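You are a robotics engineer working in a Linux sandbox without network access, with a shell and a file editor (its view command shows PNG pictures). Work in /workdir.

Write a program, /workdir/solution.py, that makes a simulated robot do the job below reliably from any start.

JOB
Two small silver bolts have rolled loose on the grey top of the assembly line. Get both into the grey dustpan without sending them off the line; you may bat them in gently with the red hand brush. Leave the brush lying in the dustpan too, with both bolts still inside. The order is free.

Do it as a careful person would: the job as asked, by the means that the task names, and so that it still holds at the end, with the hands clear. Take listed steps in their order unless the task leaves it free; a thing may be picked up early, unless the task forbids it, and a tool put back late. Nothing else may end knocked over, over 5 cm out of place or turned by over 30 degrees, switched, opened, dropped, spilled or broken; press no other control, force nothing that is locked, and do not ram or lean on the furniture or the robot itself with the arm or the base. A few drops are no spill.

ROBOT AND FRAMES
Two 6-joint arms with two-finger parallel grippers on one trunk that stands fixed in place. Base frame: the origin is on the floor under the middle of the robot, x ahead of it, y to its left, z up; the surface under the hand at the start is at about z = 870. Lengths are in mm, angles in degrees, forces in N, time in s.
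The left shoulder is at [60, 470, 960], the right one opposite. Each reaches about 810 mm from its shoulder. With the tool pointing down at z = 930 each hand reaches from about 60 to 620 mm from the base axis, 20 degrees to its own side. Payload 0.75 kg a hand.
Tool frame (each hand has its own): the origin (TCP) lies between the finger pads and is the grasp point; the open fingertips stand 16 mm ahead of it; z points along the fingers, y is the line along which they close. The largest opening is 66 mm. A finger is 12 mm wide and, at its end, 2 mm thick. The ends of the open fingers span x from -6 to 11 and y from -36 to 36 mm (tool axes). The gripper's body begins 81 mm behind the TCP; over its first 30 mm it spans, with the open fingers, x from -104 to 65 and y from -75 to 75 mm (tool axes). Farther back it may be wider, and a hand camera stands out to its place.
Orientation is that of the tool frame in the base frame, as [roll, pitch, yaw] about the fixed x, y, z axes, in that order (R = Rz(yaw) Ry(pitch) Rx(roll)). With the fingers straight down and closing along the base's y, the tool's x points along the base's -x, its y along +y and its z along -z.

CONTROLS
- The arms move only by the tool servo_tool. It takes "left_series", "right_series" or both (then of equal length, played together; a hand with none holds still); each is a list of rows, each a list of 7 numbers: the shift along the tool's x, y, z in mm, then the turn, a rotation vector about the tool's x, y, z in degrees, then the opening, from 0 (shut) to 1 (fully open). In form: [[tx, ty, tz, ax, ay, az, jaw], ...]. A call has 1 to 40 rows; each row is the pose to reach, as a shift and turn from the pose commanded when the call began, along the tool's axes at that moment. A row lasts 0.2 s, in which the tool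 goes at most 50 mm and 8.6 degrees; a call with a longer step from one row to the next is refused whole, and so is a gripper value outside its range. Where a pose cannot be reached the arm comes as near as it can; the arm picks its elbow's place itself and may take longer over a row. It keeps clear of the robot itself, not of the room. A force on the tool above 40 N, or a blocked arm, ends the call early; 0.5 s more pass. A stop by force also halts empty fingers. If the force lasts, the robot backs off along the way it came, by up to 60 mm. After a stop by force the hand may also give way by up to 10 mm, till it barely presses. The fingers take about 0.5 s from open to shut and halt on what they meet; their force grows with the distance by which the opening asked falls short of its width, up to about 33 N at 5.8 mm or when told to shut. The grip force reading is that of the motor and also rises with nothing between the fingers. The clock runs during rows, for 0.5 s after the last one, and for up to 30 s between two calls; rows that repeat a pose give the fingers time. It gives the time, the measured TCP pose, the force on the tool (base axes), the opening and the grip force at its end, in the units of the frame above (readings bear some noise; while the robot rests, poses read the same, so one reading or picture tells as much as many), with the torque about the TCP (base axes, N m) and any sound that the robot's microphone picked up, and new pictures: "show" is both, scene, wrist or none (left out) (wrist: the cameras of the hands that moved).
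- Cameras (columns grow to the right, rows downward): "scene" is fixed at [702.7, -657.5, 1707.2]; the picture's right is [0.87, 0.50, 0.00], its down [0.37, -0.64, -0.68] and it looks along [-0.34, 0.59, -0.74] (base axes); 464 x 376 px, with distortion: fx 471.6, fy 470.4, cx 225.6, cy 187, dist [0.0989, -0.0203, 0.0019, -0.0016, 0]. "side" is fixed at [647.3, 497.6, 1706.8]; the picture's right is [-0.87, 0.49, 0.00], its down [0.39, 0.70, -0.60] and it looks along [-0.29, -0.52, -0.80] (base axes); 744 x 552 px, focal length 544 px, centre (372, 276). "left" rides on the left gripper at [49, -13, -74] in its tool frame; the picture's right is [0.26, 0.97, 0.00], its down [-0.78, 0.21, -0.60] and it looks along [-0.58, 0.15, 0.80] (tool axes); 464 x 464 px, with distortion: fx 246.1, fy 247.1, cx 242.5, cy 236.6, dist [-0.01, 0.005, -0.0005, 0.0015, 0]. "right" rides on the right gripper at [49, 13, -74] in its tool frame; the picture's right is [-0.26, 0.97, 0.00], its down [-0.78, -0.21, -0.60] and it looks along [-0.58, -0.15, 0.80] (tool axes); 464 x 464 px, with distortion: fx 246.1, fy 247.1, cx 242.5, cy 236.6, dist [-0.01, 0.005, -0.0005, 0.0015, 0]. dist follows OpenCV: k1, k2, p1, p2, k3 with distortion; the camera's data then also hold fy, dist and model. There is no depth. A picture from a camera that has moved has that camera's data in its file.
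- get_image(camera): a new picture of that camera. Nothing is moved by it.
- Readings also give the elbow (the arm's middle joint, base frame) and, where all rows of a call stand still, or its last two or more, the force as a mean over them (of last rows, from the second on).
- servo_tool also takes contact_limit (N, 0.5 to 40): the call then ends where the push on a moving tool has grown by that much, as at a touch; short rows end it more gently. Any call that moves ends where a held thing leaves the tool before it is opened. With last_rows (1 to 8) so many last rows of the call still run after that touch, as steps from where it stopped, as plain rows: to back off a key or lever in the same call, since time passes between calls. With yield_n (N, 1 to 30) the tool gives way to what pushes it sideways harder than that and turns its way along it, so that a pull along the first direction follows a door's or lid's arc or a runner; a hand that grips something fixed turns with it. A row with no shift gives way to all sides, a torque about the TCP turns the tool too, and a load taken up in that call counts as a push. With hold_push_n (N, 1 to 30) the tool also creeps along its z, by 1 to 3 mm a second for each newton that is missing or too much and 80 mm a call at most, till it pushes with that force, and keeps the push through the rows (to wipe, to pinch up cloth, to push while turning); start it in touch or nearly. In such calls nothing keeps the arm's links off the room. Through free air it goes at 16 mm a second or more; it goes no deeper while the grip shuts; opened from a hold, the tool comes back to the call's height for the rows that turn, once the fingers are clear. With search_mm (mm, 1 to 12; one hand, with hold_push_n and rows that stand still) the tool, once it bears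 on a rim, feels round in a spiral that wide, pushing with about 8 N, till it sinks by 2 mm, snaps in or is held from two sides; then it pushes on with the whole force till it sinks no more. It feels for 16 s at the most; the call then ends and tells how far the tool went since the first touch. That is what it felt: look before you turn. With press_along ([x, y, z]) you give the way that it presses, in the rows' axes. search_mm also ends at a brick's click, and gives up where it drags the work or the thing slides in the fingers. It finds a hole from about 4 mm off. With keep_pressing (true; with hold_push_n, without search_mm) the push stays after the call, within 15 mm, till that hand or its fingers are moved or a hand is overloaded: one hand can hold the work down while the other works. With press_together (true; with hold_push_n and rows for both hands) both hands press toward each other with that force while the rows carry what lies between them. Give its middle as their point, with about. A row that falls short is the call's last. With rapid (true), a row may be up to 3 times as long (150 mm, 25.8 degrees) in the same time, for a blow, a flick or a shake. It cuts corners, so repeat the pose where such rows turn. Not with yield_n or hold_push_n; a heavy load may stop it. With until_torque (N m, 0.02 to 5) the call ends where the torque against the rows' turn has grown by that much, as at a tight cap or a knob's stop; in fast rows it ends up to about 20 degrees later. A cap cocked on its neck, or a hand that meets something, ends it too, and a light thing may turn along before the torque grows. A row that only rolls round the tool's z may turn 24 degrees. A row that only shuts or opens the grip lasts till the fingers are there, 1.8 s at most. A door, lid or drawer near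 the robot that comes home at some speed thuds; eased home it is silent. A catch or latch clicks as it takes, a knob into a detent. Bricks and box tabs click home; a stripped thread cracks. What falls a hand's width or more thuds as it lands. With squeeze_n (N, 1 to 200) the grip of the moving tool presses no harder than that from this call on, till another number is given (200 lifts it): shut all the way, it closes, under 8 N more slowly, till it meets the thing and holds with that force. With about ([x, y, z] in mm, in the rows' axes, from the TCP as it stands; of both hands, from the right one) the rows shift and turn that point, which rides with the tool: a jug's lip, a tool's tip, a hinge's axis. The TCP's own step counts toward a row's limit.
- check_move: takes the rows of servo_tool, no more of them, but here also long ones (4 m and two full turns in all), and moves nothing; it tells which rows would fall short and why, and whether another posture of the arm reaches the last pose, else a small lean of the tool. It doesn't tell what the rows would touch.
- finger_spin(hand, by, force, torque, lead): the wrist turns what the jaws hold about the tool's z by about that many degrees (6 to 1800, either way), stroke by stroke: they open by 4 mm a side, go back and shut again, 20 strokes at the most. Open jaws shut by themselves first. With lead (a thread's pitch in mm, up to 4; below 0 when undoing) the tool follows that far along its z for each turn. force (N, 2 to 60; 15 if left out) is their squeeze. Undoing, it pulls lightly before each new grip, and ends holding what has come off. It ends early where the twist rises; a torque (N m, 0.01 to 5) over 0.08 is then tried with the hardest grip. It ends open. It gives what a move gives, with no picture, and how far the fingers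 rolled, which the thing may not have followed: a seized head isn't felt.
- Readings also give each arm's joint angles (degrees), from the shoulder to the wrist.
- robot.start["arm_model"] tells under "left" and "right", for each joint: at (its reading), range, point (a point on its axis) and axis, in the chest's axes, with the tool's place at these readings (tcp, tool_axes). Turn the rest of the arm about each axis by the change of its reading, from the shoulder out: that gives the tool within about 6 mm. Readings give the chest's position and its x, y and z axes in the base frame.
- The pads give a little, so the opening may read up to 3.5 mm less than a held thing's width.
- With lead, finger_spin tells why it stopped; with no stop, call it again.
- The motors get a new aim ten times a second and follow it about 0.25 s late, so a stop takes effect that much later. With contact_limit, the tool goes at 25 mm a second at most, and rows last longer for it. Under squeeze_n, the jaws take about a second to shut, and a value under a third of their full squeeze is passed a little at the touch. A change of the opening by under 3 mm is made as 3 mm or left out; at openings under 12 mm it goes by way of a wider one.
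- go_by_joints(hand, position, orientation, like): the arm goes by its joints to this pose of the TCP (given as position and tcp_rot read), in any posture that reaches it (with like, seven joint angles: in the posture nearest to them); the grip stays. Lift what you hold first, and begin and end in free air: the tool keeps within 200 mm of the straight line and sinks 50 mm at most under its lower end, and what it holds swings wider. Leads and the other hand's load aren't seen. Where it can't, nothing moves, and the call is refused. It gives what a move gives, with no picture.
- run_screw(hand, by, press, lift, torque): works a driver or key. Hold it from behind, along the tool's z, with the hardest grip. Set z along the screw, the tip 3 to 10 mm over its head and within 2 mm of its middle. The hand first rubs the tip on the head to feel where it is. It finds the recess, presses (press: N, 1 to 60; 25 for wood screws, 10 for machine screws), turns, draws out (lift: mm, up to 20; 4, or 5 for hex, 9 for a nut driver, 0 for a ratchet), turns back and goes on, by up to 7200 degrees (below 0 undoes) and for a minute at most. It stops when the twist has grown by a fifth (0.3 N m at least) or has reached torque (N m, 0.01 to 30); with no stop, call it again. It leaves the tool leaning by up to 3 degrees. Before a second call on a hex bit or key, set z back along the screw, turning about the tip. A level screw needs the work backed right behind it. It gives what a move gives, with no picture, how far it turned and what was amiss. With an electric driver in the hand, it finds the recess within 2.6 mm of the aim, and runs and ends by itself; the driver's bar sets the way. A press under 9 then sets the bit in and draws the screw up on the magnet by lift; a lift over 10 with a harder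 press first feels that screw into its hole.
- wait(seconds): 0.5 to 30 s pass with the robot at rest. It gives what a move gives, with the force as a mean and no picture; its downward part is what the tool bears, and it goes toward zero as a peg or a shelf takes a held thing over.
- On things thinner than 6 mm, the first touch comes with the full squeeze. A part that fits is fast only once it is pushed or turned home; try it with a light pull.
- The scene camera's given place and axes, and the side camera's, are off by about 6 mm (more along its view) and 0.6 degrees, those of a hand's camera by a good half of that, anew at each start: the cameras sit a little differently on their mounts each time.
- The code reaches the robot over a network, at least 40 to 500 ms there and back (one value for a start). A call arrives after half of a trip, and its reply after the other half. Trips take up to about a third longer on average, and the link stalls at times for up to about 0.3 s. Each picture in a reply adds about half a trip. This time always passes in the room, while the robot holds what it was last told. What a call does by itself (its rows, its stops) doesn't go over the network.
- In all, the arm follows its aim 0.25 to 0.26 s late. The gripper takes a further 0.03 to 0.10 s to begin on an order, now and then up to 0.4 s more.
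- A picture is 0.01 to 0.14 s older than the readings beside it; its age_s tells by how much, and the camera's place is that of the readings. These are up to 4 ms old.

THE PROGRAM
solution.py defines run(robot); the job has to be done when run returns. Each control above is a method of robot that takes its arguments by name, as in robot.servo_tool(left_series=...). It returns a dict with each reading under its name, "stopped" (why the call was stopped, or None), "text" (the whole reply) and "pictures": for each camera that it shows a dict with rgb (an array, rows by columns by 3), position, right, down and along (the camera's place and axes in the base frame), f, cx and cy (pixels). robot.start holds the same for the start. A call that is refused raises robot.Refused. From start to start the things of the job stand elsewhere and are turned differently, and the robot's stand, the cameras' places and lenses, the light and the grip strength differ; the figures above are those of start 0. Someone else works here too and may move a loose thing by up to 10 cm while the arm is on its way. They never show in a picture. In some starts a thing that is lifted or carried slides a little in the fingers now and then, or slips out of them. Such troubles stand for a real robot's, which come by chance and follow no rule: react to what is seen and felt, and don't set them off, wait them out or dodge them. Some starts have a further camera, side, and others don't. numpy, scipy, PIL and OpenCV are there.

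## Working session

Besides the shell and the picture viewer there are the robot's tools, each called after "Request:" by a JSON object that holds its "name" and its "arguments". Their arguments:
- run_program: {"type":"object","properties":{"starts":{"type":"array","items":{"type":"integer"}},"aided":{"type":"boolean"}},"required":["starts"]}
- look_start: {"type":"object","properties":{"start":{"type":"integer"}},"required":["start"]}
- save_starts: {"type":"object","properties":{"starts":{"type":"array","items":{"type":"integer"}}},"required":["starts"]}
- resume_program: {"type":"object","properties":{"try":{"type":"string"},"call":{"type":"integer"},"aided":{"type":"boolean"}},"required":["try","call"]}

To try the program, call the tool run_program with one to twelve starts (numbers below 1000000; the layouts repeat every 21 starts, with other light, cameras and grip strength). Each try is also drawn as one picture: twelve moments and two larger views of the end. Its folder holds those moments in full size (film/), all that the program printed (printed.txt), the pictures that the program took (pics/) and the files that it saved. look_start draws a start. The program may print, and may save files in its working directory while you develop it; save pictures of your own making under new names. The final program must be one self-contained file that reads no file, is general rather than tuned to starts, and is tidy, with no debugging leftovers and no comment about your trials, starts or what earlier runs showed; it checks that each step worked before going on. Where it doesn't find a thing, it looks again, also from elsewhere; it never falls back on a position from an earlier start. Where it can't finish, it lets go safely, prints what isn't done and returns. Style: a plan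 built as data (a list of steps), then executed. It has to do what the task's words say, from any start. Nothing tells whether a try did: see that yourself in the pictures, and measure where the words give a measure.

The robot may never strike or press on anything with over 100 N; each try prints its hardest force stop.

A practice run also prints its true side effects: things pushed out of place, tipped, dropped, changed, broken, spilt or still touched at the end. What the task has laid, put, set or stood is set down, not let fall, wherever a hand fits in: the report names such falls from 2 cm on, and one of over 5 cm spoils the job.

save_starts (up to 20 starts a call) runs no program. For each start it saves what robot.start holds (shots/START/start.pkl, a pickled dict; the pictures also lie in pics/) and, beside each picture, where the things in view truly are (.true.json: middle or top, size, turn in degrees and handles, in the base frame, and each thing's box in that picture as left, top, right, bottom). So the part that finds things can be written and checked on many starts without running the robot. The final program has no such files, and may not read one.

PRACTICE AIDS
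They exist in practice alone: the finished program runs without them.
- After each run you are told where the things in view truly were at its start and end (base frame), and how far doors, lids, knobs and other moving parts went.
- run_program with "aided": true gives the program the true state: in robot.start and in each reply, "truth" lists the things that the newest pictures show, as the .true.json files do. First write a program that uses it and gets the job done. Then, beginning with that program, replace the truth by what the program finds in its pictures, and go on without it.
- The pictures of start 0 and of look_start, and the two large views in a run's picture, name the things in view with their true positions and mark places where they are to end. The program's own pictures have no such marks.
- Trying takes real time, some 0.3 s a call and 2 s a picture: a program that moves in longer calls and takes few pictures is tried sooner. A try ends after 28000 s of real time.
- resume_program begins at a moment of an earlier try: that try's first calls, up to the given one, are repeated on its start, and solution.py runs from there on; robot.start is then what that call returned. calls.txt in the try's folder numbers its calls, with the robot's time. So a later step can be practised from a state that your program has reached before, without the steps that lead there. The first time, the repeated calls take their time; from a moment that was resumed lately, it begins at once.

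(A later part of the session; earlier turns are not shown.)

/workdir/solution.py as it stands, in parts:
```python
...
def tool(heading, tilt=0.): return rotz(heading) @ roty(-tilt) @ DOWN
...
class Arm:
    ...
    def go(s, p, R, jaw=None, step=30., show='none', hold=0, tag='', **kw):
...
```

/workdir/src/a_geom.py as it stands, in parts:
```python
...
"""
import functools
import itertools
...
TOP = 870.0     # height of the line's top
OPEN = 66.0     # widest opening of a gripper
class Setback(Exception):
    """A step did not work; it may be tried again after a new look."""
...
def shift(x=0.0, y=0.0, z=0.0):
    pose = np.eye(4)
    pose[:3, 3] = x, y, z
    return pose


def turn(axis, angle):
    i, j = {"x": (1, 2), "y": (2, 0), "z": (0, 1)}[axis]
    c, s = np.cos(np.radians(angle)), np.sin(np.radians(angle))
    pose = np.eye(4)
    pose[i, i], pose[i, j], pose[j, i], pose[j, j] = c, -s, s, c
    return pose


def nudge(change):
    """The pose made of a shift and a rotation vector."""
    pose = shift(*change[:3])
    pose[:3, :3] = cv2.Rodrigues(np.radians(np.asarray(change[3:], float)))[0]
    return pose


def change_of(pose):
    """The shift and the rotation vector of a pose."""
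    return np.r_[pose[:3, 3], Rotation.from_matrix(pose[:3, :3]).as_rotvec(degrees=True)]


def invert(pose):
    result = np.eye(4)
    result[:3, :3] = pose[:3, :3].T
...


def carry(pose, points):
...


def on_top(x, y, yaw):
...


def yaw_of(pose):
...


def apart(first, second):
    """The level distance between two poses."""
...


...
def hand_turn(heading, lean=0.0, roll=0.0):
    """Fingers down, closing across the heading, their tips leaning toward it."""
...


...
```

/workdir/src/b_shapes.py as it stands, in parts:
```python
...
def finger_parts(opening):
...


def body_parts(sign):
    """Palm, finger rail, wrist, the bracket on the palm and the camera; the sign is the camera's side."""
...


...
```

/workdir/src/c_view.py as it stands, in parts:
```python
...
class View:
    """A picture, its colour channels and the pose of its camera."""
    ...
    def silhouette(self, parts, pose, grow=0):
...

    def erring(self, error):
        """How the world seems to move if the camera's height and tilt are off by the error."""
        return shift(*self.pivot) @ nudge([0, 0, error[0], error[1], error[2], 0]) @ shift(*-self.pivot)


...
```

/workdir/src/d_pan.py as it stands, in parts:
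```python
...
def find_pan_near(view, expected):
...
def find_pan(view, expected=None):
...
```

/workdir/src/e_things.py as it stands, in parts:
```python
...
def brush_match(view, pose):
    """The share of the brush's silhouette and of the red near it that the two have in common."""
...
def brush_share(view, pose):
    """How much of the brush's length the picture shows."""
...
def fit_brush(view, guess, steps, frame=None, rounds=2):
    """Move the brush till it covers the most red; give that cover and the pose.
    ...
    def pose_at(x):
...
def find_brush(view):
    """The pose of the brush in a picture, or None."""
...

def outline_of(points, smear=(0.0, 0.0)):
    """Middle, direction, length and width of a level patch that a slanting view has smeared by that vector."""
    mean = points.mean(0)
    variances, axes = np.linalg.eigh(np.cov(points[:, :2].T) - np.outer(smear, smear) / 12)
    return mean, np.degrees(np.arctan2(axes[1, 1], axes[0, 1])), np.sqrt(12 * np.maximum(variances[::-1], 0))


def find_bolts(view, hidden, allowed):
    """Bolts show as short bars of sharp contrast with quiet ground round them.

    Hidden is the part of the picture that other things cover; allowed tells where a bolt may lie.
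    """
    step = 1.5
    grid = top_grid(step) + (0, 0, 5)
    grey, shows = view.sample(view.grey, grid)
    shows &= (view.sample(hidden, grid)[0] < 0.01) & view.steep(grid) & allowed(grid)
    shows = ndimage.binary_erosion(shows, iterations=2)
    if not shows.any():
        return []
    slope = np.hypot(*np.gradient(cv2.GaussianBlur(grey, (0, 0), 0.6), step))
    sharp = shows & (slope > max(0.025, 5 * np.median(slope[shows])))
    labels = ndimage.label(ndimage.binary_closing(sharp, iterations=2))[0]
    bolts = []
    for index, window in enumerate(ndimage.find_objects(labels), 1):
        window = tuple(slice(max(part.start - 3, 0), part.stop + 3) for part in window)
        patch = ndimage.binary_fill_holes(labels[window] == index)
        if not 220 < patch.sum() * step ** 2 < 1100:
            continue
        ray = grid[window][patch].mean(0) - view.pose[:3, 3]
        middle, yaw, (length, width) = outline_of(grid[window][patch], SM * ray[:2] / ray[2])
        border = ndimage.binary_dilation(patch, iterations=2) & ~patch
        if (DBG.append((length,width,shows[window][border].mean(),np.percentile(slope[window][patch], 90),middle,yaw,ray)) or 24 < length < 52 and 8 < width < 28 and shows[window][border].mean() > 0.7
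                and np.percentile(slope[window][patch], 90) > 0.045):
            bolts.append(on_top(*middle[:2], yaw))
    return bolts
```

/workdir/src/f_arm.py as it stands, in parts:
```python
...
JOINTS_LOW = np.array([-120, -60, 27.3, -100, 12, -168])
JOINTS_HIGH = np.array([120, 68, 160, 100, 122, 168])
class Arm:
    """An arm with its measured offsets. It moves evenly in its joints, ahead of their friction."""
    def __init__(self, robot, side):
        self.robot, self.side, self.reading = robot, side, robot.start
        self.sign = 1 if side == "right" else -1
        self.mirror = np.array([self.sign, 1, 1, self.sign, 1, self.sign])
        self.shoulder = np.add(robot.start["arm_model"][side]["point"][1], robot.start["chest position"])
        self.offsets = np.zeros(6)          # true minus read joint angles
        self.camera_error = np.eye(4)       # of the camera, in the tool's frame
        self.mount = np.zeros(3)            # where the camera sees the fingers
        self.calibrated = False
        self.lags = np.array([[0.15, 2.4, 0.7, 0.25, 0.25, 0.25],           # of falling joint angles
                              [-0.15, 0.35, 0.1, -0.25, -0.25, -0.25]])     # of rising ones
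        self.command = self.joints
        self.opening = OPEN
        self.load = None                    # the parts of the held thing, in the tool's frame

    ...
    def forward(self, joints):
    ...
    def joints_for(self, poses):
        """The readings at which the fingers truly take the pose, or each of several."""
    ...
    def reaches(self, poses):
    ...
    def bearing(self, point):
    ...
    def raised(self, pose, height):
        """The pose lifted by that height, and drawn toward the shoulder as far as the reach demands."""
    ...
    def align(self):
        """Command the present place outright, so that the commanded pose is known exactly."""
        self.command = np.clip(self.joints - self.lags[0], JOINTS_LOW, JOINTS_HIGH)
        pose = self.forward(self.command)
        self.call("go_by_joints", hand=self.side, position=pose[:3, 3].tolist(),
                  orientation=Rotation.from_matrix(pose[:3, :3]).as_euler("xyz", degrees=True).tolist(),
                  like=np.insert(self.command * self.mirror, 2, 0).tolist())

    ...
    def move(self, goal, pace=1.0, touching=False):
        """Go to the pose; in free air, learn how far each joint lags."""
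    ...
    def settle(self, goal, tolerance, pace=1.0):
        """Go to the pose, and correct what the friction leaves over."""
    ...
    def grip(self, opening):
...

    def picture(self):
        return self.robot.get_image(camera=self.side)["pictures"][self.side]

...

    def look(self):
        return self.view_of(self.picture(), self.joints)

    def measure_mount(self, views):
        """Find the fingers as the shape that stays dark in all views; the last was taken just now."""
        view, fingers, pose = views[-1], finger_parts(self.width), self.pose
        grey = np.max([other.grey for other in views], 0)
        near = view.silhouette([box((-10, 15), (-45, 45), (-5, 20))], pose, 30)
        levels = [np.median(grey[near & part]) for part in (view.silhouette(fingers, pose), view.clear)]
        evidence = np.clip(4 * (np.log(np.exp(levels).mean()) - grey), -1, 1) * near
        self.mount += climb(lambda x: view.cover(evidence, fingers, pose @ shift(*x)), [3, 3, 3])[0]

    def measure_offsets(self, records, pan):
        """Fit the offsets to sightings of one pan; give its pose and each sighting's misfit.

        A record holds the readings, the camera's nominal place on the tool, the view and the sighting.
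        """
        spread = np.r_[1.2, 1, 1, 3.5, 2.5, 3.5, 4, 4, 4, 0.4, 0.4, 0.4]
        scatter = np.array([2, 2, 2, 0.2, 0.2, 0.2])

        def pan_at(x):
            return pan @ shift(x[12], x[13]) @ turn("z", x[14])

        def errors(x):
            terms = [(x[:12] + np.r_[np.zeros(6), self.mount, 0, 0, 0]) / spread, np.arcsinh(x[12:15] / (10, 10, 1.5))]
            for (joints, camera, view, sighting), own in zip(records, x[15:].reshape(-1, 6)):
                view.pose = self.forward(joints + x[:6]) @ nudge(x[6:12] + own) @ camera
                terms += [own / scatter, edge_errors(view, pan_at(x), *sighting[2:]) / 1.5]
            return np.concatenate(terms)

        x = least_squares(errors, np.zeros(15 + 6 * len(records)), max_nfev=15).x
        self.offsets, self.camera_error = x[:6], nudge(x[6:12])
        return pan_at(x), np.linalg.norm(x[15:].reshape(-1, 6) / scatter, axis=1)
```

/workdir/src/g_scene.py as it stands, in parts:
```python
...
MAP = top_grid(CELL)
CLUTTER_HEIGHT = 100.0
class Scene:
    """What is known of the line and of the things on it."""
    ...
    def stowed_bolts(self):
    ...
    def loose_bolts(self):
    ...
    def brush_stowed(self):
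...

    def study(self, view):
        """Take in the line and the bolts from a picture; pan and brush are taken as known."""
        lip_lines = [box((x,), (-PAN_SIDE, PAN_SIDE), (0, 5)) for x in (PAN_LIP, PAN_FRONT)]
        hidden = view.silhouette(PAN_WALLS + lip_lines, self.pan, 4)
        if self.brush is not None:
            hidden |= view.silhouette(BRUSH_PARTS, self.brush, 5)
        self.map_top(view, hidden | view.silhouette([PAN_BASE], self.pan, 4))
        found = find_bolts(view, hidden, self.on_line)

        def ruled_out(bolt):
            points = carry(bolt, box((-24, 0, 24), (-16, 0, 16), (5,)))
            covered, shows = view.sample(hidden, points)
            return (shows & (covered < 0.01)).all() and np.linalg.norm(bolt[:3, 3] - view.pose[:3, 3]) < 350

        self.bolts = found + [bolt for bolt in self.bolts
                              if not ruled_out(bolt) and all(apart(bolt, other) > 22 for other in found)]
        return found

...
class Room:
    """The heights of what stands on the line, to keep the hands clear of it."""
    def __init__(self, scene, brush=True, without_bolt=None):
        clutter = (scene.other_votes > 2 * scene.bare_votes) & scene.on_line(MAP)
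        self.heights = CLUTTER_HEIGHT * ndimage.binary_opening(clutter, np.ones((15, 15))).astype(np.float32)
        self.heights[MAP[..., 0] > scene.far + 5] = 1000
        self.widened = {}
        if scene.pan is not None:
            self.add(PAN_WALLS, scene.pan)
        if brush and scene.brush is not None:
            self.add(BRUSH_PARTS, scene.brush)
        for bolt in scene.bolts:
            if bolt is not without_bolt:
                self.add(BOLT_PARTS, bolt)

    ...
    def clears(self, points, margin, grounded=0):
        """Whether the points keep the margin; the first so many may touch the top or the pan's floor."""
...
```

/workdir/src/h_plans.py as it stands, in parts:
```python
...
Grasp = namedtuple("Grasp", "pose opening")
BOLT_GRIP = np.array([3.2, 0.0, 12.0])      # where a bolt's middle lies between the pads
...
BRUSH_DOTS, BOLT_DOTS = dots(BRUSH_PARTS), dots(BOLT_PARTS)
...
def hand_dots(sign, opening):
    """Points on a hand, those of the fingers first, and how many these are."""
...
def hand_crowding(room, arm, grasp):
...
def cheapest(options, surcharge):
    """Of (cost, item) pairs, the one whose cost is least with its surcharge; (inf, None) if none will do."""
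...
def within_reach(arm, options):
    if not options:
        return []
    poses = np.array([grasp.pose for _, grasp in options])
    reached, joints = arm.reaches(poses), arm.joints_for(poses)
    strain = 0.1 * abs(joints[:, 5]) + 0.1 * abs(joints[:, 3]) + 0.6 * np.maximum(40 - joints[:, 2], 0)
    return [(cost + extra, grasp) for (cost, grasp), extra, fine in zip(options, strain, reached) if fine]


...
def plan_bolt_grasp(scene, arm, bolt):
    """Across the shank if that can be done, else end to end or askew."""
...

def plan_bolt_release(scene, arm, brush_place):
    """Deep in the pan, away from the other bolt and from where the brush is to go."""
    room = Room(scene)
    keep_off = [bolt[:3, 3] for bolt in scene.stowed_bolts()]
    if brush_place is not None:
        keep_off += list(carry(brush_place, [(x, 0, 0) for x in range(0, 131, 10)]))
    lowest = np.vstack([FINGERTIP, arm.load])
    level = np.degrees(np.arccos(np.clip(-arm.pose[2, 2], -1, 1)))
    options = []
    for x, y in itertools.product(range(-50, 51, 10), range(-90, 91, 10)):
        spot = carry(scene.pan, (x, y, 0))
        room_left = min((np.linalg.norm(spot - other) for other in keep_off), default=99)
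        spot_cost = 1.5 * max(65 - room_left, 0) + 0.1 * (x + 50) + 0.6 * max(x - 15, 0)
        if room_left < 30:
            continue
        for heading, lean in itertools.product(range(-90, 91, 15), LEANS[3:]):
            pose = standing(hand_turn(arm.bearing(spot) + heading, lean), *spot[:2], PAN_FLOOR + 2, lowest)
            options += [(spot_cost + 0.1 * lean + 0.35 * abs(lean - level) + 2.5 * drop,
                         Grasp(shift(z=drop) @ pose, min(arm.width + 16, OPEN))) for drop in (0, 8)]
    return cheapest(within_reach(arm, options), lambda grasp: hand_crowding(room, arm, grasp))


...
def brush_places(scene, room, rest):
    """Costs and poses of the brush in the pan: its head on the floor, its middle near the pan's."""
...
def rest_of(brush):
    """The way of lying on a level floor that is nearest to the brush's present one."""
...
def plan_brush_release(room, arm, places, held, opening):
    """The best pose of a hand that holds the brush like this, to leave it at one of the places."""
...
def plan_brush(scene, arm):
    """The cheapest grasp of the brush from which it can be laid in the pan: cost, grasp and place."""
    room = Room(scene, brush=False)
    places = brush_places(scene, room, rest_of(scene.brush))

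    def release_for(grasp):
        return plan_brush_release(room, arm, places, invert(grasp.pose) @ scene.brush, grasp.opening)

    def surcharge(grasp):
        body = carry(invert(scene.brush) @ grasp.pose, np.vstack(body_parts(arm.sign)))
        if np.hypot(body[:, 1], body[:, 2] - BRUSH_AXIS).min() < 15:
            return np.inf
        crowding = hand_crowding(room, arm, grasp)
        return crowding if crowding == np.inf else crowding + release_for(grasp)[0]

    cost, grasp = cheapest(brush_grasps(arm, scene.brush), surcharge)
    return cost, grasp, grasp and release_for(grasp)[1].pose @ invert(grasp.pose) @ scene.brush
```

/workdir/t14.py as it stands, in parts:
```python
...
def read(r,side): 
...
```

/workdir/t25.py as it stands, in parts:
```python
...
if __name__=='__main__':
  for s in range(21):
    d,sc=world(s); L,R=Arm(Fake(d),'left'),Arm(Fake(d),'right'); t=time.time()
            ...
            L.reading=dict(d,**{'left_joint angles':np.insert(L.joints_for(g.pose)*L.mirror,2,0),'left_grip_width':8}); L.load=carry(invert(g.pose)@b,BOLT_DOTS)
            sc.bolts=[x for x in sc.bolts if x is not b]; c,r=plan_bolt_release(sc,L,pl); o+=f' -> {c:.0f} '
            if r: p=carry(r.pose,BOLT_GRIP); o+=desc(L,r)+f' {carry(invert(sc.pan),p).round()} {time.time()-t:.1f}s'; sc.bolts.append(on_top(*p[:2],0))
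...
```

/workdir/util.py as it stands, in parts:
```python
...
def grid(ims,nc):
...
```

```bash
cd /workdir && python3 - <<'E'
s=open('src/e_things.py').read()
a=s.index('def outline_of'); b=s.index('def find_bolts')
s=s[:a]+'''def outline_of(points, smear=(0.0, 0.0)):
    """Middle, direction, width and length of a level patch that a slanting view has smeared by that vector."""
    spread = np.cov(points[:, :2].T)
    along = np.linalg.eigh(spread - np.outer(smear, smear) / 12)[1][:, 1]
    return points.mean(0), np.degrees(np.arctan2(along[1], along[0])), np.sqrt(12 * np.linalg.eigvalsh(spread))


'''+s[b:]
a=s.index("        if not 220 <")
s=s[:a]+'''        if not 350 < patch.sum() * step ** 2 < 1600:
            continue
        ray = grid[window][patch].mean(0) - view.pose[:3, 3]
        smear = (13 + 0.02 * np.linalg.norm(ray)) * ray[:2] / ray[2]
        middle, yaw, (width, length) = outline_of(grid[window][patch], smear)
        border = ndimage.binary_dilation(patch, iterations=2) & ~patch
        if (26 < length < 62 and width > 11 and shows[window][border].mean() > 0.7
                and np.percentile(slope[window][patch], 90) > 0.058):
            bolts.append(on_top(*middle[:2], yaw))
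    return bolts
'''
open('src/e_things.py','w').write(s)

s=open('src/h_plans.py').read()
s=s.replace('''        body = carry(invert(scene.brush) @ grasp.pose, np.vstack(body_parts(arm.sign)))
        if np.hypot(body[:, 1], body[:, 2] - BRUSH_AXIS).min() < 15:
            return np.inf
        crowding = hand_crowding(room, arm, grasp)
''','''        points, fingers = hand_dots(arm.sign, OPEN)
        crowding = hand_crowding(room, arm, grasp) + beside.crowding(carry(grasp.pose, points[fingers:]), 0) / 2
''').replace("    room = Room(scene, brush=False)\n    places","    room, beside = Room(scene, brush=False), Room(scene)\n    places")
s=s.replace('''    keep_off = [bolt[:3, 3] for bolt in scene.stowed_bolts()]
    if brush_place is not None:
        keep_off += list(carry(brush_place, [(x, 0, 0) for x in range(0, 131, 10)]))
''','''    keep_off = [(bolt[:3, 3], 48) for bolt in scene.stowed_bolts()]
    if brush_place is not None:
        keep_off += [(point, 52) for point in carry(brush_place, [(x, 0, 0) for x in range(0, 131, 10)])]
''').replace('''        room_left = min((np.linalg.norm(spot - other) for other in keep_off), default=99)
        spot_cost = 1.5 * max(65 - room_left, 0) + 0.1 * (x + 50) + 0.6 * max(x - 15, 0)
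        if room_left < 30:
            continue
''','''        lack = max([0] + [distance - np.linalg.norm((spot - other)[:2]) for other, distance in keep_off])
        spot_cost = 2 * lack + 0.1 * (x + 50) + 0.8 * max(x - 15, 0)
''')
s=s.replace("strain = 0.1 * abs(joints[:, 5]) + 0.1 * abs(joints[:, 3]) + 0.6 * np.maximum(40 - joints[:, 2], 0)",
"""strain = (0.1 * abs(joints[:, 3]) + 0.06 * abs(joints[:, 5]) + 0.05 * abs(joints[:, 5] - arm.joints[5])
              + 0.6 * np.maximum(40 - joints[:, 2], 0))""")
open('src/h_plans.py','w').write(s)

s=open('src/g_scene.py').read()
s=s.replace('''        self.heights = CLUTTER_HEIGHT *''','''        for pose, middle, half in ((scene.pan, -42, (215, 160)), (scene.brush, 0, (180, 65))):
            if pose is not None:
                local = carry(invert(on_top(*pose[:2, 3], yaw_of(pose)) @ shift(middle)), MAP)
                clutter &= (abs(local[..., :2]) > half).any(-1)
        self.heights = CLUTTER_HEIGHT *''')
open('src/g_scene.py','w').write(s)

s=open('src/f_arm.py').read()
s=s.replace("self.command = np.clip(self.joints - self.lags[0], JOINTS_LOW, JOINTS_HIGH)","self.command = np.clip(self.joints - self.lags.mean(0), JOINTS_LOW, JOINTS_HIGH)")
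s=s.replace("        self.load = None                    # the parts of the held thing, in the tool's frame","        self.load = None                    # points on the held thing, in the tool's frame")
open('src/f_arm.py','w').write(s)
E
cat > src/i_job.py <<'E'


# ----------------------------------------------------------------- the job

# Ways to look at a spot: the side to come from, the hand's spin, its least lean and its distance.
PAN_VIEWS = ((0, 0, 10, 240), (25, 80, 15, 200), (0, 0, 35, 170), (-25, -80, 15, 200))


class Job:
    def __init__(self, robot):
        self.left, self.right = Arm(robot, "left"), Arm(robot, "right")
        self.arms = self.left, self.right
        self.scene = Scene()
        self.brush_place = None     # where the brush is to lie, in the pan's frame
        self.taken = None           # the grasp by which the held thing was taken

    # -------------------------------------------------------------- moving

    def hand_points(self, arm):
        points = hand_dots(arm.sign, round(max(arm.opening, arm.width) / 2) * 2)[0]
        return points if arm.load is None else np.vstack([points, arm.load])

    def lifted(self, arm, pose, level):
        """The pose, raised till the hand and its load are that far over the top."""
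        return arm.raised(pose, max(TOP + level - carry(pose, self.hand_points(arm))[:, 2].min(), 0))

    def travel(self, arm, goal):
        """Up, across and down to the goal, by the lowest way that is clear."""
        room, points = Room(self.scene), self.hand_points(arm)
        pace = 1.0 if arm.load is None else 0.7
        for margin, level in itertools.product((14, 3), (45, 70, 85, 100, 125, 160, 200)):
            stops = [self.lifted(arm, pose, level) for pose in (arm.pose, goal)]
            way = np.linspace(*(arm.joints_for(stop) for stop in stops), 40)
            if all(room.clears(carry(arm.pose_at(joints), points), margin) for joints in way):
                break
        for stop in stops + [goal]:
            if abs(change_of(invert(arm.pose) @ stop)).max() > 6:
                arm.move(stop, pace)

    def touch_down(self, arm, pose):
        """Lower the fingers till they bear on what lies under them."""
        arm.settle(arm.raised(pose, 12), 2.5)
        arm.move(shift(z=-2) @ pose, touching=True)
        for depth in (7, 12, 17):
            before = arm.pose[2, 3]
            arm.move(shift(z=-depth) @ pose, touching=True)
            if before - arm.pose[2, 3] < 2.5:
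                return
        raise Setback("the fingers found no ground")

    def park(self, arm):
        home = shift(290, -450 * arm.sign, 1140) @ hand_turn(0)
        if np.linalg.norm((arm.pose - home)[:3, 3]) > 60:
            self.travel(arm, home)

    def use(self, arm):
        """Give the line to this arm."""
        self.park(self.left if arm is self.right else self.right)
        if not arm.calibrated:
            self.calibrate(arm)

    def recover(self):
        """After a setback: let go of nothing, lift the hands clear and take stock of their loads."""
        for arm in self.arms:
            if arm.load is None and arm.opening == 0:
                arm.grip(min(arm.width + 16, OPEN))
            if carry(arm.pose, self.hand_points(arm))[:, 2].min() < TOP + 100:
                arm.move(self.lifted(arm, arm.pose, 110), 0.7, touching=True)
            if arm.width < 4:
                arm.load = None
            arm.align()

    # ------------------------------------------------------------- looking

    def look_at(self, arm, point, side=0, spin=0, least_lean=10, distance=220):
        """Point the fingers at a spot of the top, as steeply as the reach allows, and take a picture."""
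        room, spot = Room(self.scene), shift(point[0], point[1], TOP)
        if arm.load is None:
            arm.opening = OPEN
        options = [(lean + 20 * (1 - share) + back / 10, Grasp(
            spot @ hand_turn(arm.bearing(point) + share * side, lean) @ turn("z", spin) @ shift(15, 0, -distance - back),
            arm.opening)) for lean in range(least_lean, 61, 4) for share in (1, 0.5, 0) for back in (0, 50, 100)]
        points = self.hand_points(arm)
        best = cheapest([option for option in options if arm.reaches(option[1].pose)],
                        lambda grasp: 0 if room.clears(carry(grasp.pose, points), 25) else np.inf)[1]
        if best is None:
            raise Setback(f"the {arm.side} hand has no way to look there")
        self.travel(arm, best.pose)
        return arm.look()

    def calibrate(self, arm):
        """Measure the arm's offsets from several views of the pan."""
        scene, shots, records = self.scene, [], []
        for y in (0, 200, -150, 400):
            if scene.pan is None:
                sighting = find_pan(self.look_at(arm, (540, -arm.sign * y), distance=260))
                scene.pan = sighting and sighting.pose
        if scene.pan is None:
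            raise Setback("the dustpan was not found")
        for way in PAN_VIEWS:
            view = self.look_at(arm, carry(scene.pan, (20, 0, 0)), *way)
            shots.append((view, arm.joints, invert(arm.pose) @ view.pose))
            sighting = find_pan(view, scene.pan)
            if sighting:
                records.append((*shots[-1], sighting))
                if apart(sighting.pose, scene.pan) > 40:
                    scene.pan = sighting.pose
        cameras = [camera for _, _, camera in shots]
        arm.measure_mount([view for view, _, _ in shots])
        while len(records) >= 3:
            pan, misfits = arm.measure_offsets(records, scene.pan)
            if misfits.max() < 5:
                scene.pan, arm.calibrated = pan, True
                for view, joints, camera in shots:
                    self.observe(arm.place_view(view, joints, camera))
                return
            del records[misfits.argmax()]
        scene.pan = None
        raise Setback(f"the {arm.side} hand's views of the dustpan do not agree")

    def see_pan(self, view):
        """Whether the picture bears out the pan's pose; a good sighting also refines it."""
        sighting = find_pan_near(view, self.scene.pan)
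        if sighting and len(sighting.points) > 55:
            self.scene.pan = sighting.pose
        return bool(sighting) and apart(sighting.pose, self.scene.pan) < 8

    def observe(self, view):
        """Bring the scene up to date with a picture of an empty hand."""
        scene, brush = self.scene, find_brush(view)
        if scene.brush is not None and brush_share(view, scene.brush) > 0.5 and brush_match(view, scene.brush) < 0.15:
            scene.brush = None
        if brush is not None and (scene.brush is None or brush_share(view, brush) > 0.7):
            scene.brush = brush
        scene.study(view)

    def locate_pan(self, arm, way=PAN_VIEWS[0]):
        """Look at the pan and find it anew, wherever it now lies; give the picture."""
        for way in (way,) + PAN_VIEWS[1::2]:
            view = self.look_at(arm, carry(self.scene.pan, (10, 0, 0)), *way)
            brush = find_brush(view) if arm.load is None else None
            sighting = find_pan(view if brush is None else view.without(BRUSH_PARTS, brush), self.scene.pan)
            if sighting:
                self.scene.move_pan(sighting.pose)
                return view
        raise Setback("the dustpan was not found again")

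    def inspect_pan(self, arm, satisfied):
        """Look into the pan from one side after another, till it shows what is hoped for."""
        for way in (PAN_VIEWS[0],) + PAN_VIEWS[1::2]:
            self.observe(self.locate_pan(arm, way))
            if satisfied():
                return

    def search(self, found, arms):
        """Look along the line, then again from other sides, till something is found."""
        scene = self.scene
        for (y, spin), arm, share in itertools.product(((250, 0), (130, 70), (480, 0), (330, -70)), arms, (0.5, 0.84, 0.2)):
            if found():
                return
            self.use(arm)
            point = scene.near + share * (scene.far - scene.near), -arm.sign * y
            self.observe(self.look_at(arm, point, -arm.bearing(point), spin))

    # ----------------------------------------------------------- the bolts

    def nearest_arm(self, pose):
        return min(self.arms, key=lambda arm: np.linalg.norm(pose[:2, 3] - arm.shoulder[:2]))

    def over(self, arm, pose, level):
        """A place above the pose from which the hand's camera sees where the fingers are to go."""
        return self.lifted(arm, shift(*(-70 * pose[:2, 2])) @ pose, level)

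    def follow_bolt(self, view, bolt):
        self.observe(view)
        near = [other for other in self.scene.loose_bolts() if apart(other, bolt) < 40]
        if not near:
            raise Setback("the bolt is no longer where it was seen")
        return min(near, key=lambda other: apart(other, bolt))

    def take_bolt(self):
        scene = self.scene
        self.search(scene.loose_bolts, self.arms)
        if not scene.loose_bolts():
            raise Setback("no loose bolt was found")
        bolt = min(scene.loose_bolts(), key=lambda bolt: plan_bolt_grasp(scene, self.nearest_arm(bolt), bolt)[0])
        arm = self.nearest_arm(bolt)
        self.use(arm)
        bolt = self.follow_bolt(self.look_at(arm, bolt[:3, 3], distance=140), bolt)
        grasp = plan_bolt_grasp(scene, arm, bolt)[1]
        if grasp:
            self.travel(arm, self.over(arm, grasp.pose, 70))
            bolt = self.follow_bolt(arm.look(), bolt)
            grasp = plan_bolt_grasp(scene, arm, bolt)[1]
        if not grasp:
            raise Setback("the fingers cannot get at the bolt")
        arm.opening = grasp.opening
        self.travel(arm, self.lifted(arm, grasp.pose, 30))
        self.touch_down(arm, grasp.pose)
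        arm.grip(0)
        if not 4 < arm.width < 38:
            raise Setback("the fingers missed the bolt")
        scene.bolts = [other for other in scene.bolts if other is not bolt]
        arm.load, self.taken = carry(invert(grasp.pose) @ bolt, BOLT_DOTS), grasp
        return arm

    def stow_bolt(self):
        scene = self.scene
        arm = self.loaded_arm() or self.take_bolt()

        def plan():
            place = None if self.brush_place is None else scene.pan @ self.brush_place
            release = plan_bolt_release(scene, arm, place, self.taken)[1]
            if not release:
                raise Setback("no place for the bolt is within reach")
            return release

        release, pan = plan(), scene.pan
        self.travel(arm, self.over(arm, release.pose, 70))
        if not self.see_pan(arm.look()):
            self.locate_pan(arm)
        if abs(change_of(invert(pan) @ scene.pan)).max() > 2:
            release = plan()
        count = len(scene.stowed_bolts())
        self.let_go(arm, release, 0)
        scene.bolts.append(on_top(*carry(release.pose, BOLT_GRIP)[:2], yaw_of(release.pose)))
        self.travel(arm, self.lifted(arm, arm.pose, 70))
        scene.bolts.pop()
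        self.inspect_pan(arm, lambda: len(scene.stowed_bolts()) > count)

    def loaded_arm(self):
        return next((arm for arm in self.arms if arm.load is not None), None)

    def let_go(self, arm, release, press):
        """Lower the load to its place, that much further, and open the fingers."""
        self.travel(arm, arm.raised(release.pose, 25))
        arm.settle(arm.raised(release.pose, 8), 3.0, 0.7)
        if arm.width < 4:
            raise Setback("the load slipped out of the fingers")
        arm.move(shift(z=-press) @ release.pose, touching=True)
        arm.load = None
        arm.grip(release.opening)

    # ----------------------------------------------------------- the brush

    def sight_brush(self):
        """Find the brush, and see all of it with the arm that is to take it."""
        scene = self.scene
        if scene.brush is None:
            self.search(lambda: scene.brush is not None, self.arms[::-1])
        for spin in (0, 60, -60, 0):
            if scene.brush is None:
                break
            arm = self.nearest_arm(scene.brush)
            self.use(arm)
            view = self.look_at(arm, carry(scene.brush, (0, 0, BRUSH_AXIS)), 0, spin, distance=270)
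            self.observe(view)
            if scene.brush is not None and brush_share(view, scene.brush) > 0.7 and brush_match(view, scene.brush) > 0.75:
                return arm
        raise Setback("the brush was not found")

    def reserve_brush_place(self):
        arm = self.sight_brush()
        place = plan_brush(self.scene, arm)[2]
        self.brush_place = None if place is None else invert(self.scene.pan) @ place

    def take_brush(self):
        scene = self.scene
        arm = self.sight_brush()
        if scene.brush_stowed():
            return None
        grasp = plan_brush(scene, arm)[1]
        if not grasp:
            raise Setback("the brush cannot be brought to the pan")
        self.travel(arm, self.over(arm, grasp.pose, 110))
        view = arm.look()
        seen = fit_brush(view, scene.brush, (4, 4, 0, 0, 0, 1.5))[1]
        if brush_match(view, seen) < 0.7 or apart(seen, scene.brush) > 15:
            self.observe(view)
            raise Setback("the brush is no longer where it was seen")
        grasp = grasp._replace(pose=seen @ invert(scene.brush) @ grasp.pose)
        scene.brush, arm.opening = seen, grasp.opening
        self.travel(arm, arm.raised(grasp.pose, 45))
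        arm.settle(arm.raised(grasp.pose, 25), 3.0)
        arm.settle(grasp.pose, 3.0)
        arm.grip(0)
        if not 15 < arm.width < 45:
            raise Setback("the fingers missed the brush")
        self.held = invert(grasp.pose) @ seen
        arm.load, scene.brush, self.taken = carry(self.held, BRUSH_DOTS), None, grasp
        return arm

    def check_grip(self, arm):
        """See how the brush sits in the fingers now; give the picture without it."""
        view, hand = arm.look(), arm.pose
        guess = hand @ self.held
        fits = [fit_brush(view, hand @ turn("y", droop) @ self.held, (5, 0, 4, 0, 4, 0), hand) for droop in (0, -20, 20)]
        pose = max(fits, key=lambda fit: fit[0])[1]
        if arm.width < 15 or brush_match(view, pose) < 0.6:
            raise Setback("the brush has slipped")
        self.held = invert(hand) @ pose
        arm.load = carry(self.held, BRUSH_DOTS)
        return view.without(BRUSH_PARTS, pose)

    def stow_brush(self):
        scene = self.scene
        arm = self.loaded_arm() or self.take_brush()
        if arm is None:
            return
        rest = rest_of(self.taken.pose @ self.held)

        def plan():
            room = Room(scene)
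            release = plan_brush_release(room, arm, brush_places(scene, room, rest), self.held, self.taken.opening)[1]
            if not release:
                raise Setback("no place for the brush is within reach")
            return release

        arm.move(self.lifted(arm, arm.pose, 30), 0.7)
        self.check_grip(arm)
        self.travel(arm, self.lifted(arm, plan().pose, 70))
        if not self.see_pan(self.check_grip(arm)):
            self.locate_pan(arm)
        release = plan()
        self.let_go(arm, release, 3)
        scene.brush = release.pose @ self.held
        arm.move(self.lifted(arm, arm.pose, 110), 0.7, touching=True)
        self.inspect_pan(arm, lambda: scene.brush_stowed() and len(scene.stowed_bolts()) >= 2)


Step = namedtuple("Step", "name action done")


def make_plan(job):
    scene = job.scene
    return [
        Step("measure the right arm", lambda: job.use(job.right), lambda: job.right.calibrated),
        Step("choose the brush's place", job.reserve_brush_place, lambda: job.brush_place is not None),
        Step("measure the left arm", lambda: job.use(job.left), lambda: job.left.calibrated),
        Step("put the first bolt in the dustpan", job.stow_bolt, lambda: len(scene.stowed_bolts()) >= 1),
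        Step("put the second bolt in the dustpan", job.stow_bolt, lambda: len(scene.stowed_bolts()) >= 2),
        Step("lay the brush in the dustpan", job.stow_brush, scene.brush_stowed),
    ]


def run(robot):
    job = Job(robot)
    job.recover()
    plan = make_plan(job)
    for step in plan:
        for _ in range(4):
            if step.done():
                break
            try:
                step.action()
            except Setback as setback:
                print(f"{step.name}: {setback}")
                job.recover()
    for arm in job.arms:
        job.park(arm)
    print("not done:", [step.name for step in plan if not step.done()])
E
python3 - <<'E'
import re
s=open('/workdir/src/f_arm.py').read()
a=s.index("    def picture(self):"); b=s.index("    def measure_mount")
s=s[:a]+'''    def look(self):
        view = View(self.robot.get_image(camera=self.side)["pictures"][self.side])
        return self.place_view(view, self.joints, invert(self.forward(self.joints)) @ view.pose)

    def place_view(self, view, joints, camera):
        """Give a view its true pose, from the readings and the camera's nominal place on the tool."""
        fingers = self.pose_at(joints)
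        view.joints, view.camera = joints, camera
        view.pose = fingers @ shift(*-self.mount) @ camera
        view.pivot = fingers[:3, 3]
        view.doubt = np.array([3.0, 0.4, 0.4] if self.calibrated else [8.0, 4.0, 4.0])
        view.clear = ~view.silhouette(finger_parts(self.width) + [PALM], fingers, 5 if self.calibrated else 18)
        return view

'''+s[b:]
s=s.replace('''        """Fit the offsets to sightings of one pan; give its pose and each sighting's misfit.

        A record holds the readings, the camera's nominal place on the tool, the view and the sighting.
        """''','''        """Fit the offsets to (view, sighting) records of one pan; give its pose and each record's misfit."""''')
s=s.replace("for (joints, camera, view, sighting), own in","for (view, sighting), own in").replace("view.pose = self.forward(joints + x[:6]) @ nudge(x[6:12] + own) @ camera","view.pose = self.forward(view.joints + x[:6]) @ nudge(x[6:12] + own) @ view.camera")
open('/workdir/src/f_arm.py','w').write(s)
s=open('/workdir/src/i_job.py').read()
s=s.replace("scene, shots, records = self.scene, [], []","scene, views, records = self.scene, [], []").replace("shots.append((view, arm.joints, invert(arm.pose) @ view.pose))","views.append(view)").replace("records.append((*shots[-1], sighting))","records.append((view, sighting))")
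s=s.replace("        cameras = [camera for _, _, camera in shots]\n","").replace("arm.measure_mount([view for view, _, _ in shots])","arm.measure_mount(views)").replace("for view, joints, camera in shots:\n                    self.observe(arm.place_view(view, joints, camera))","for view in views:\n                    self.observe(arm.place_view(view, view.joints, view.camera))")
s=s.replace("        guess = hand @ self.held\n","")
open('/workdir/src/i_job.py','w').write(s)
s=open('/workdir/src/c_view.py').read()
s=s.replace("    def erring(self",'''    def without(self, parts, pose):
        """This view, blind where a shape stands in the way."""
        view = copy.copy(self)
        view.clear = self.clear & ~self.silhouette(parts, pose, 6)
        return view

    def erring(self''')
open('/workdir/src/c_view.py','w').write(s)
s=open('/workdir/src/a_geom.py').read()
s=s.replace("import functools","import copy\nimport functools"); open('/workdir/src/a_geom.py','w').write(s)
s=open('/workdir/src/g_scene.py').read()
s=s.replace("    def study(self",'''    def move_pan(self, pose):
        """The pan has been seen at this pose; what lies in it is expected to have gone along."""
        change = pose @ invert(self.pan)
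        self.bolts = self.loose_bolts() + [change @ bolt for bolt in self.stowed_bolts()]
        self.pan = pose

    def study(self''')
open('/workdir/src/g_scene.py','w').write(s)
s=open('/workdir/src/h_plans.py').read()
s=s.replace("def plan_bolt_release(scene, arm, brush_place):","def plan_bolt_release(scene, arm, brush_place, taken):").replace("level = np.degrees(np.arccos(np.clip(-arm.pose[2, 2], -1, 1)))","level = np.degrees(np.arctan2(-taken.pose[2, 0], -taken.pose[2, 2]))")
open('/workdir/src/h_plans.py','w').write(s)
E
cat > src/z_dev.py <<'E'


# ---- development wrapper
import pickle, time, traceback, sys
_run = run
_LOG, _TXT, _ST = [], open("dev.txt", "w"), {}
np.set_printoptions(suppress=True, precision=1, linewidth=200)
def _p(*a):
    print(f"[{_ST.get('n',0)} {_ST.get('t',0):.0f}]", *a, file=_TXT, flush=True)
def _f(T):
    return "None" if T is None else f"({T[0,3]:.1f},{T[1,3]:.1f},{T[2,3]-TOP:.1f} y{yaw_of(T):.1f} up{T[2,2]:.2f})"
class _Proxy:
    def __init__(s, robot): s._r = robot; s.start = robot.start; s.Refused = robot.Refused
    def __getattr__(s, name):
        def call(**kw):
            r = getattr(s._r, name)(**kw); _ST['n'] = _ST.get('n', 0) + 1; _ST['t'] = r.get('time_s', _ST.get('t', 0))
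            if name == 'get_image':
                _ST['pic'] = r['pictures'][kw['camera']]; _ST['truth'] = r.get('truth')
            if r.get('stopped') or 'short' in r['text'] or 'reach' in r['text'] or 'sound' in r['text']: _p('TEXT', r['text'][:330].replace('\n', ' | '))
            return r
        return call
def _wrap(owner, name, show):
    old = owner[name] if isinstance(owner, dict) else getattr(owner, name)
    def new(*a, **k):
        r = old(*a, **k)
        try:
            o = show(r, *a, **k)
            if o: _p(name, o)
        except Exception: _p(name, 'LOGERR', traceback.format_exc())
        return r
    if isinstance(owner, dict): owner[name] = new
    else: setattr(owner, name, new)
def _look(v, arm):
    sc = _ST['job'].scene
    _LOG.append(dict(n=_ST['n'], side=arm.side, pic=_ST['pic'], truth=_ST['truth'], pose=v.pose.copy(), clear=np.packbits(v.clear), joints=v.joints, hand=arm.pose, width=arm.width,
                     cal=arm.calibrated, pan=sc.pan, brush=sc.brush, bolts=list(sc.bolts), edges=(sc.near, sc.far), caller=[f.name for f in traceback.extract_stack()[-7:-2]], held=getattr(_ST['job'], 'held', None) if arm.load is not None else None))
    return f"#{len(_LOG)-1} {arm.side} {_LOG[-1]['caller'][-2:]} lean {np.degrees(np.arccos(-arm.pose[2,2])):.0f}"
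def _g(arm, g):
    T = g.pose
    return f"{T[:3,3]-(0,0,TOP)} lean {np.degrees(np.arccos(-T[2,2])):.0f} roll {np.degrees(np.arcsin(T[2,1])):.0f} open {g.opening:.0f} q {arm.joints_for(T).round()}"
_wrap(Arm, 'look', _look)
_wrap(Arm, 'move', lambda r, a, goal, pace=1, touching=False: f"{a.side[0]} to {goal[:3,3]-(0,0,TOP)} err {(a.pose-goal)[:3,3]} rot {np.linalg.norm(change_of(invert(goal)@a.pose)[3:]):.1f} w {a.width} F {a.reading[a.side+'_force']}{' T' if touching else ''}")
_wrap(Arm, 'grip', lambda r, a, o: f"{a.side[0]} {o:.0f} -> {a.width} {a.reading[a.side+'_grasp_force']}")
_wrap(Arm, 'measure_offsets', lambda r, a, rec, pan: f"{a.side} off {a.offsets} cam {change_of(a.camera_error)} mount {a.mount} pan {_f(r[0])} misfit {r[1]} scores {[round(float(s.score),2) for v,s in rec]}")
_wrap(Scene, 'study', lambda r, s, v: f"found {[_f(b) for b in r]} known {len(s.stowed_bolts())}+{len(s.loose_bolts())} edges {s.near} {s.far} brush {_f(s.brush)} pan {_f(s.pan)}")
_wrap(Job, 'see_pan', lambda r, j, v: f"{r} {_f(j.scene.pan)}")
_wrap(Job, 'check_grip', lambda r, j, a: f"{change_of(invert(j.taken.pose) @ _ST['b0'] @ invert(j.held))} match {brush_match(_ST['v'], a.pose @ j.held):.2f}")
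_wrap(Job, 'take_brush', lambda r, j: r and _ST.update(b0=j.taken.pose @ j.held))
_wrap(Arm, 'place_view', lambda r, *a: _ST.update(v=r))
_G = globals()
_wrap(_G, 'find_pan_near', lambda r, v, e: r and f"{r.score:.2f} n{len(r.points)} {_f(r.pose)}" or 'none')
_wrap(_G, 'plan_bolt_grasp', lambda r, s, a, b: f"{_f(b)} cost {r[0]:.0f} " + (_g(a, r[1]) if r[1] else ''))
_wrap(_G, 'plan_bolt_release', lambda r, s, a, *x: f"cost {r[0]:.0f} " + (_g(a, r[1]) + f" in pan {carry(invert(s.pan) @ r[1].pose, BOLT_GRIP)}" if r[1] else ''))
_wrap(_G, 'plan_brush', lambda r, s, a: f"cost {r[0]:.0f} " + (_g(a, r[1]) + f" u {carry(invert(s.brush), r[1].pose[:3,3])[0]:.0f} place {_f(shift(z=TOP) @ invert(s.pan) @ r[2])}" if r[1] else ''))
_wrap(Job, 'let_go', lambda r, j, a, g, p: _g(a, g))
_wrap(Job, '__init__', lambda r, j, robot: _ST.update(job=j))
_wrap(Setback, '__init__', lambda r, e, m: 'SETBACK ' + m)
def run(robot):
    t = time.process_time()
    try: _run(_Proxy(robot))
    except Exception: traceback.print_exc(file=sys.stdout); _p(traceback.format_exc())
    pickle.dump(_LOG, open('log.pkl', 'wb'))
    print(f"calls {_ST.get('n')} pics {len(_LOG)} time {_ST.get('t')} cpu {time.process_time()-t:.0f}")
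E
cat > build.sh <<'E'
#!/bin/bash
cd /workdir; cat src/[a-n]_*.py > solution.py
[ "$1" = dev ] && cat src/z_dev.py >> solution.py
python3 -c "exec(open('solution.py').read())" && wc -l solution.py
E
chmod +x build.sh; ./build.sh dev; sed -i 's/plan_bolt_release(sc,L,pl)/plan_bolt_release(sc,L,pl,g)/' t25.py; sed -i 's/for s in range(21)/for s in (1,6,8,10,13,16)/' t25.py; python3 t25.py | sed 's/np.float64//g; s/array//g'
```

```text
1390 solution.py
1 edges 243.0 738.0 pan [575. -37.] 9 | brush 63.0 ('lean 30 roll 0 q [76 15 99 31]', 52, ([48., 12.]), -132) 1.4
     bolt [317. 210.] 4 lean 0 roll 0 q [111   0  58  17] skew 0 0.2s -> 31 lean 30 roll 0 q [ 28 -18  68  38] [ 0. 60. 16.] 1.2s
     bolt [469. 291.] 1 lean 0 roll 0 q [90  0 66 -5] skew 0 0.2s -> 78 lean 35 roll 0 q [ 32 -12  57  22] [50. 70. 17.] 1.4s
6 edges 384.0 876.0 pan [644.  50.] 0 | brush 158.0 ('lean 52 roll 0 q [ 40 -51  67  79]', 109, ([48., 24.]), -120) 0.4
     bolt [611. 214.] 40 lean 12 roll -7 q [ 27 -11  88 -79] skew 15 0.2s -> 45 lean 35 roll 0 q [ 40  23  58 -43] [-10.  60.  19.] 1.3s
     bolt [732. 238.] 51 lean 41 roll -7 q [ 36  22  49 -46] skew 22 0.2s -> 88 lean 35 roll 0 q [ 33  12  56 -22] [-10.  20.  19.] 1.5s
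8 edges 348.0 835.0 pan [594.  50.] 0 | brush 120.0 ('lean 38 roll -30 q [ 58 -36  64  17]', -33, ([ 12., -36.]), 84) 2.0
     bolt [541. 199.] 53 lean 30 roll 0 q [ 87 -27  43  55] skew 30 0.3s -> 31 lean 16 roll 0 q [ 44   9  73 -34] [-30.  70.  15.] 1.4s
     bolt [614. 202.] 16 lean 24 roll 0 q [ 50 -20  67  57] skew 15 0.2s -> 68 lean 24 roll 0 q [ 43 -15  66  38] [-10.  50.  10.] 1.5s
10 edges 234.0 738.0 pan [587. -55.] -92 | brush 38.0 ('lean 24 roll 0 q [114   3  37  -7]', 37, ([ 60., -24.]), 120) 0.4
     bolt [369. 185.] 3 lean 0 roll 0 q [ 98   0  63 -13] skew 0 0.2s -> 49 lean 35 roll 0 q [ 31  12  58 -21] [ -0. -60.  25.] 1.3s
     bolt [613. 245.] 21 lean 16 roll 0 q [ 36 -15  85  75] skew 15 0.2s -> 94 lean 44 roll 0 q [ 31  18  47 -26] [ 40. -60.  17.] 1.4s
13 edges 294.0 792.0 pan [560. -29.] -27 | brush 58.0 ('lean 24 roll 0 q [ 77 -12  52  30]', 37, ([-24., -48.]), 48) 0.8
     bolt [446. 206.] 5 lean 0 roll 0 q [84  0 68 19] skew 0 0.2s -> 30 lean 30 roll 0 q [ 36  10  60 -20] [-10.  60.  16.] 1.2s
     bolt [731. 302.] 47 lean 47 roll 0 q [ 33 -43  61  68] skew 30 0.2s -> 82 lean 24 roll 0 q [ 33   7  68 -19] [-40.  20.  17.] 1.5s
16 edges 294.0 783.0 pan [606. -16.] -1 | brush 69.0 ('lean 35 roll 0 q [ 99 -40  51  82]', 63, ([48., 12.]), -132) 1.6
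     bolt [498. 244.] 6 lean 0 roll 0 q [ 77   0  71 -81] skew 0 0.2s -> 58 lean 30 roll 0 q [ 37  10  60 -20] [-20.  60.  24.] 1.4s
     bolt [642. 317.] 21 lean 7 roll -7 q [ 39   0  81 -88] skew 0 0.2s -> 83 lean 40 roll 0 q [ 37 -16  48  25] [30. 70. 17.] 1.4s
```

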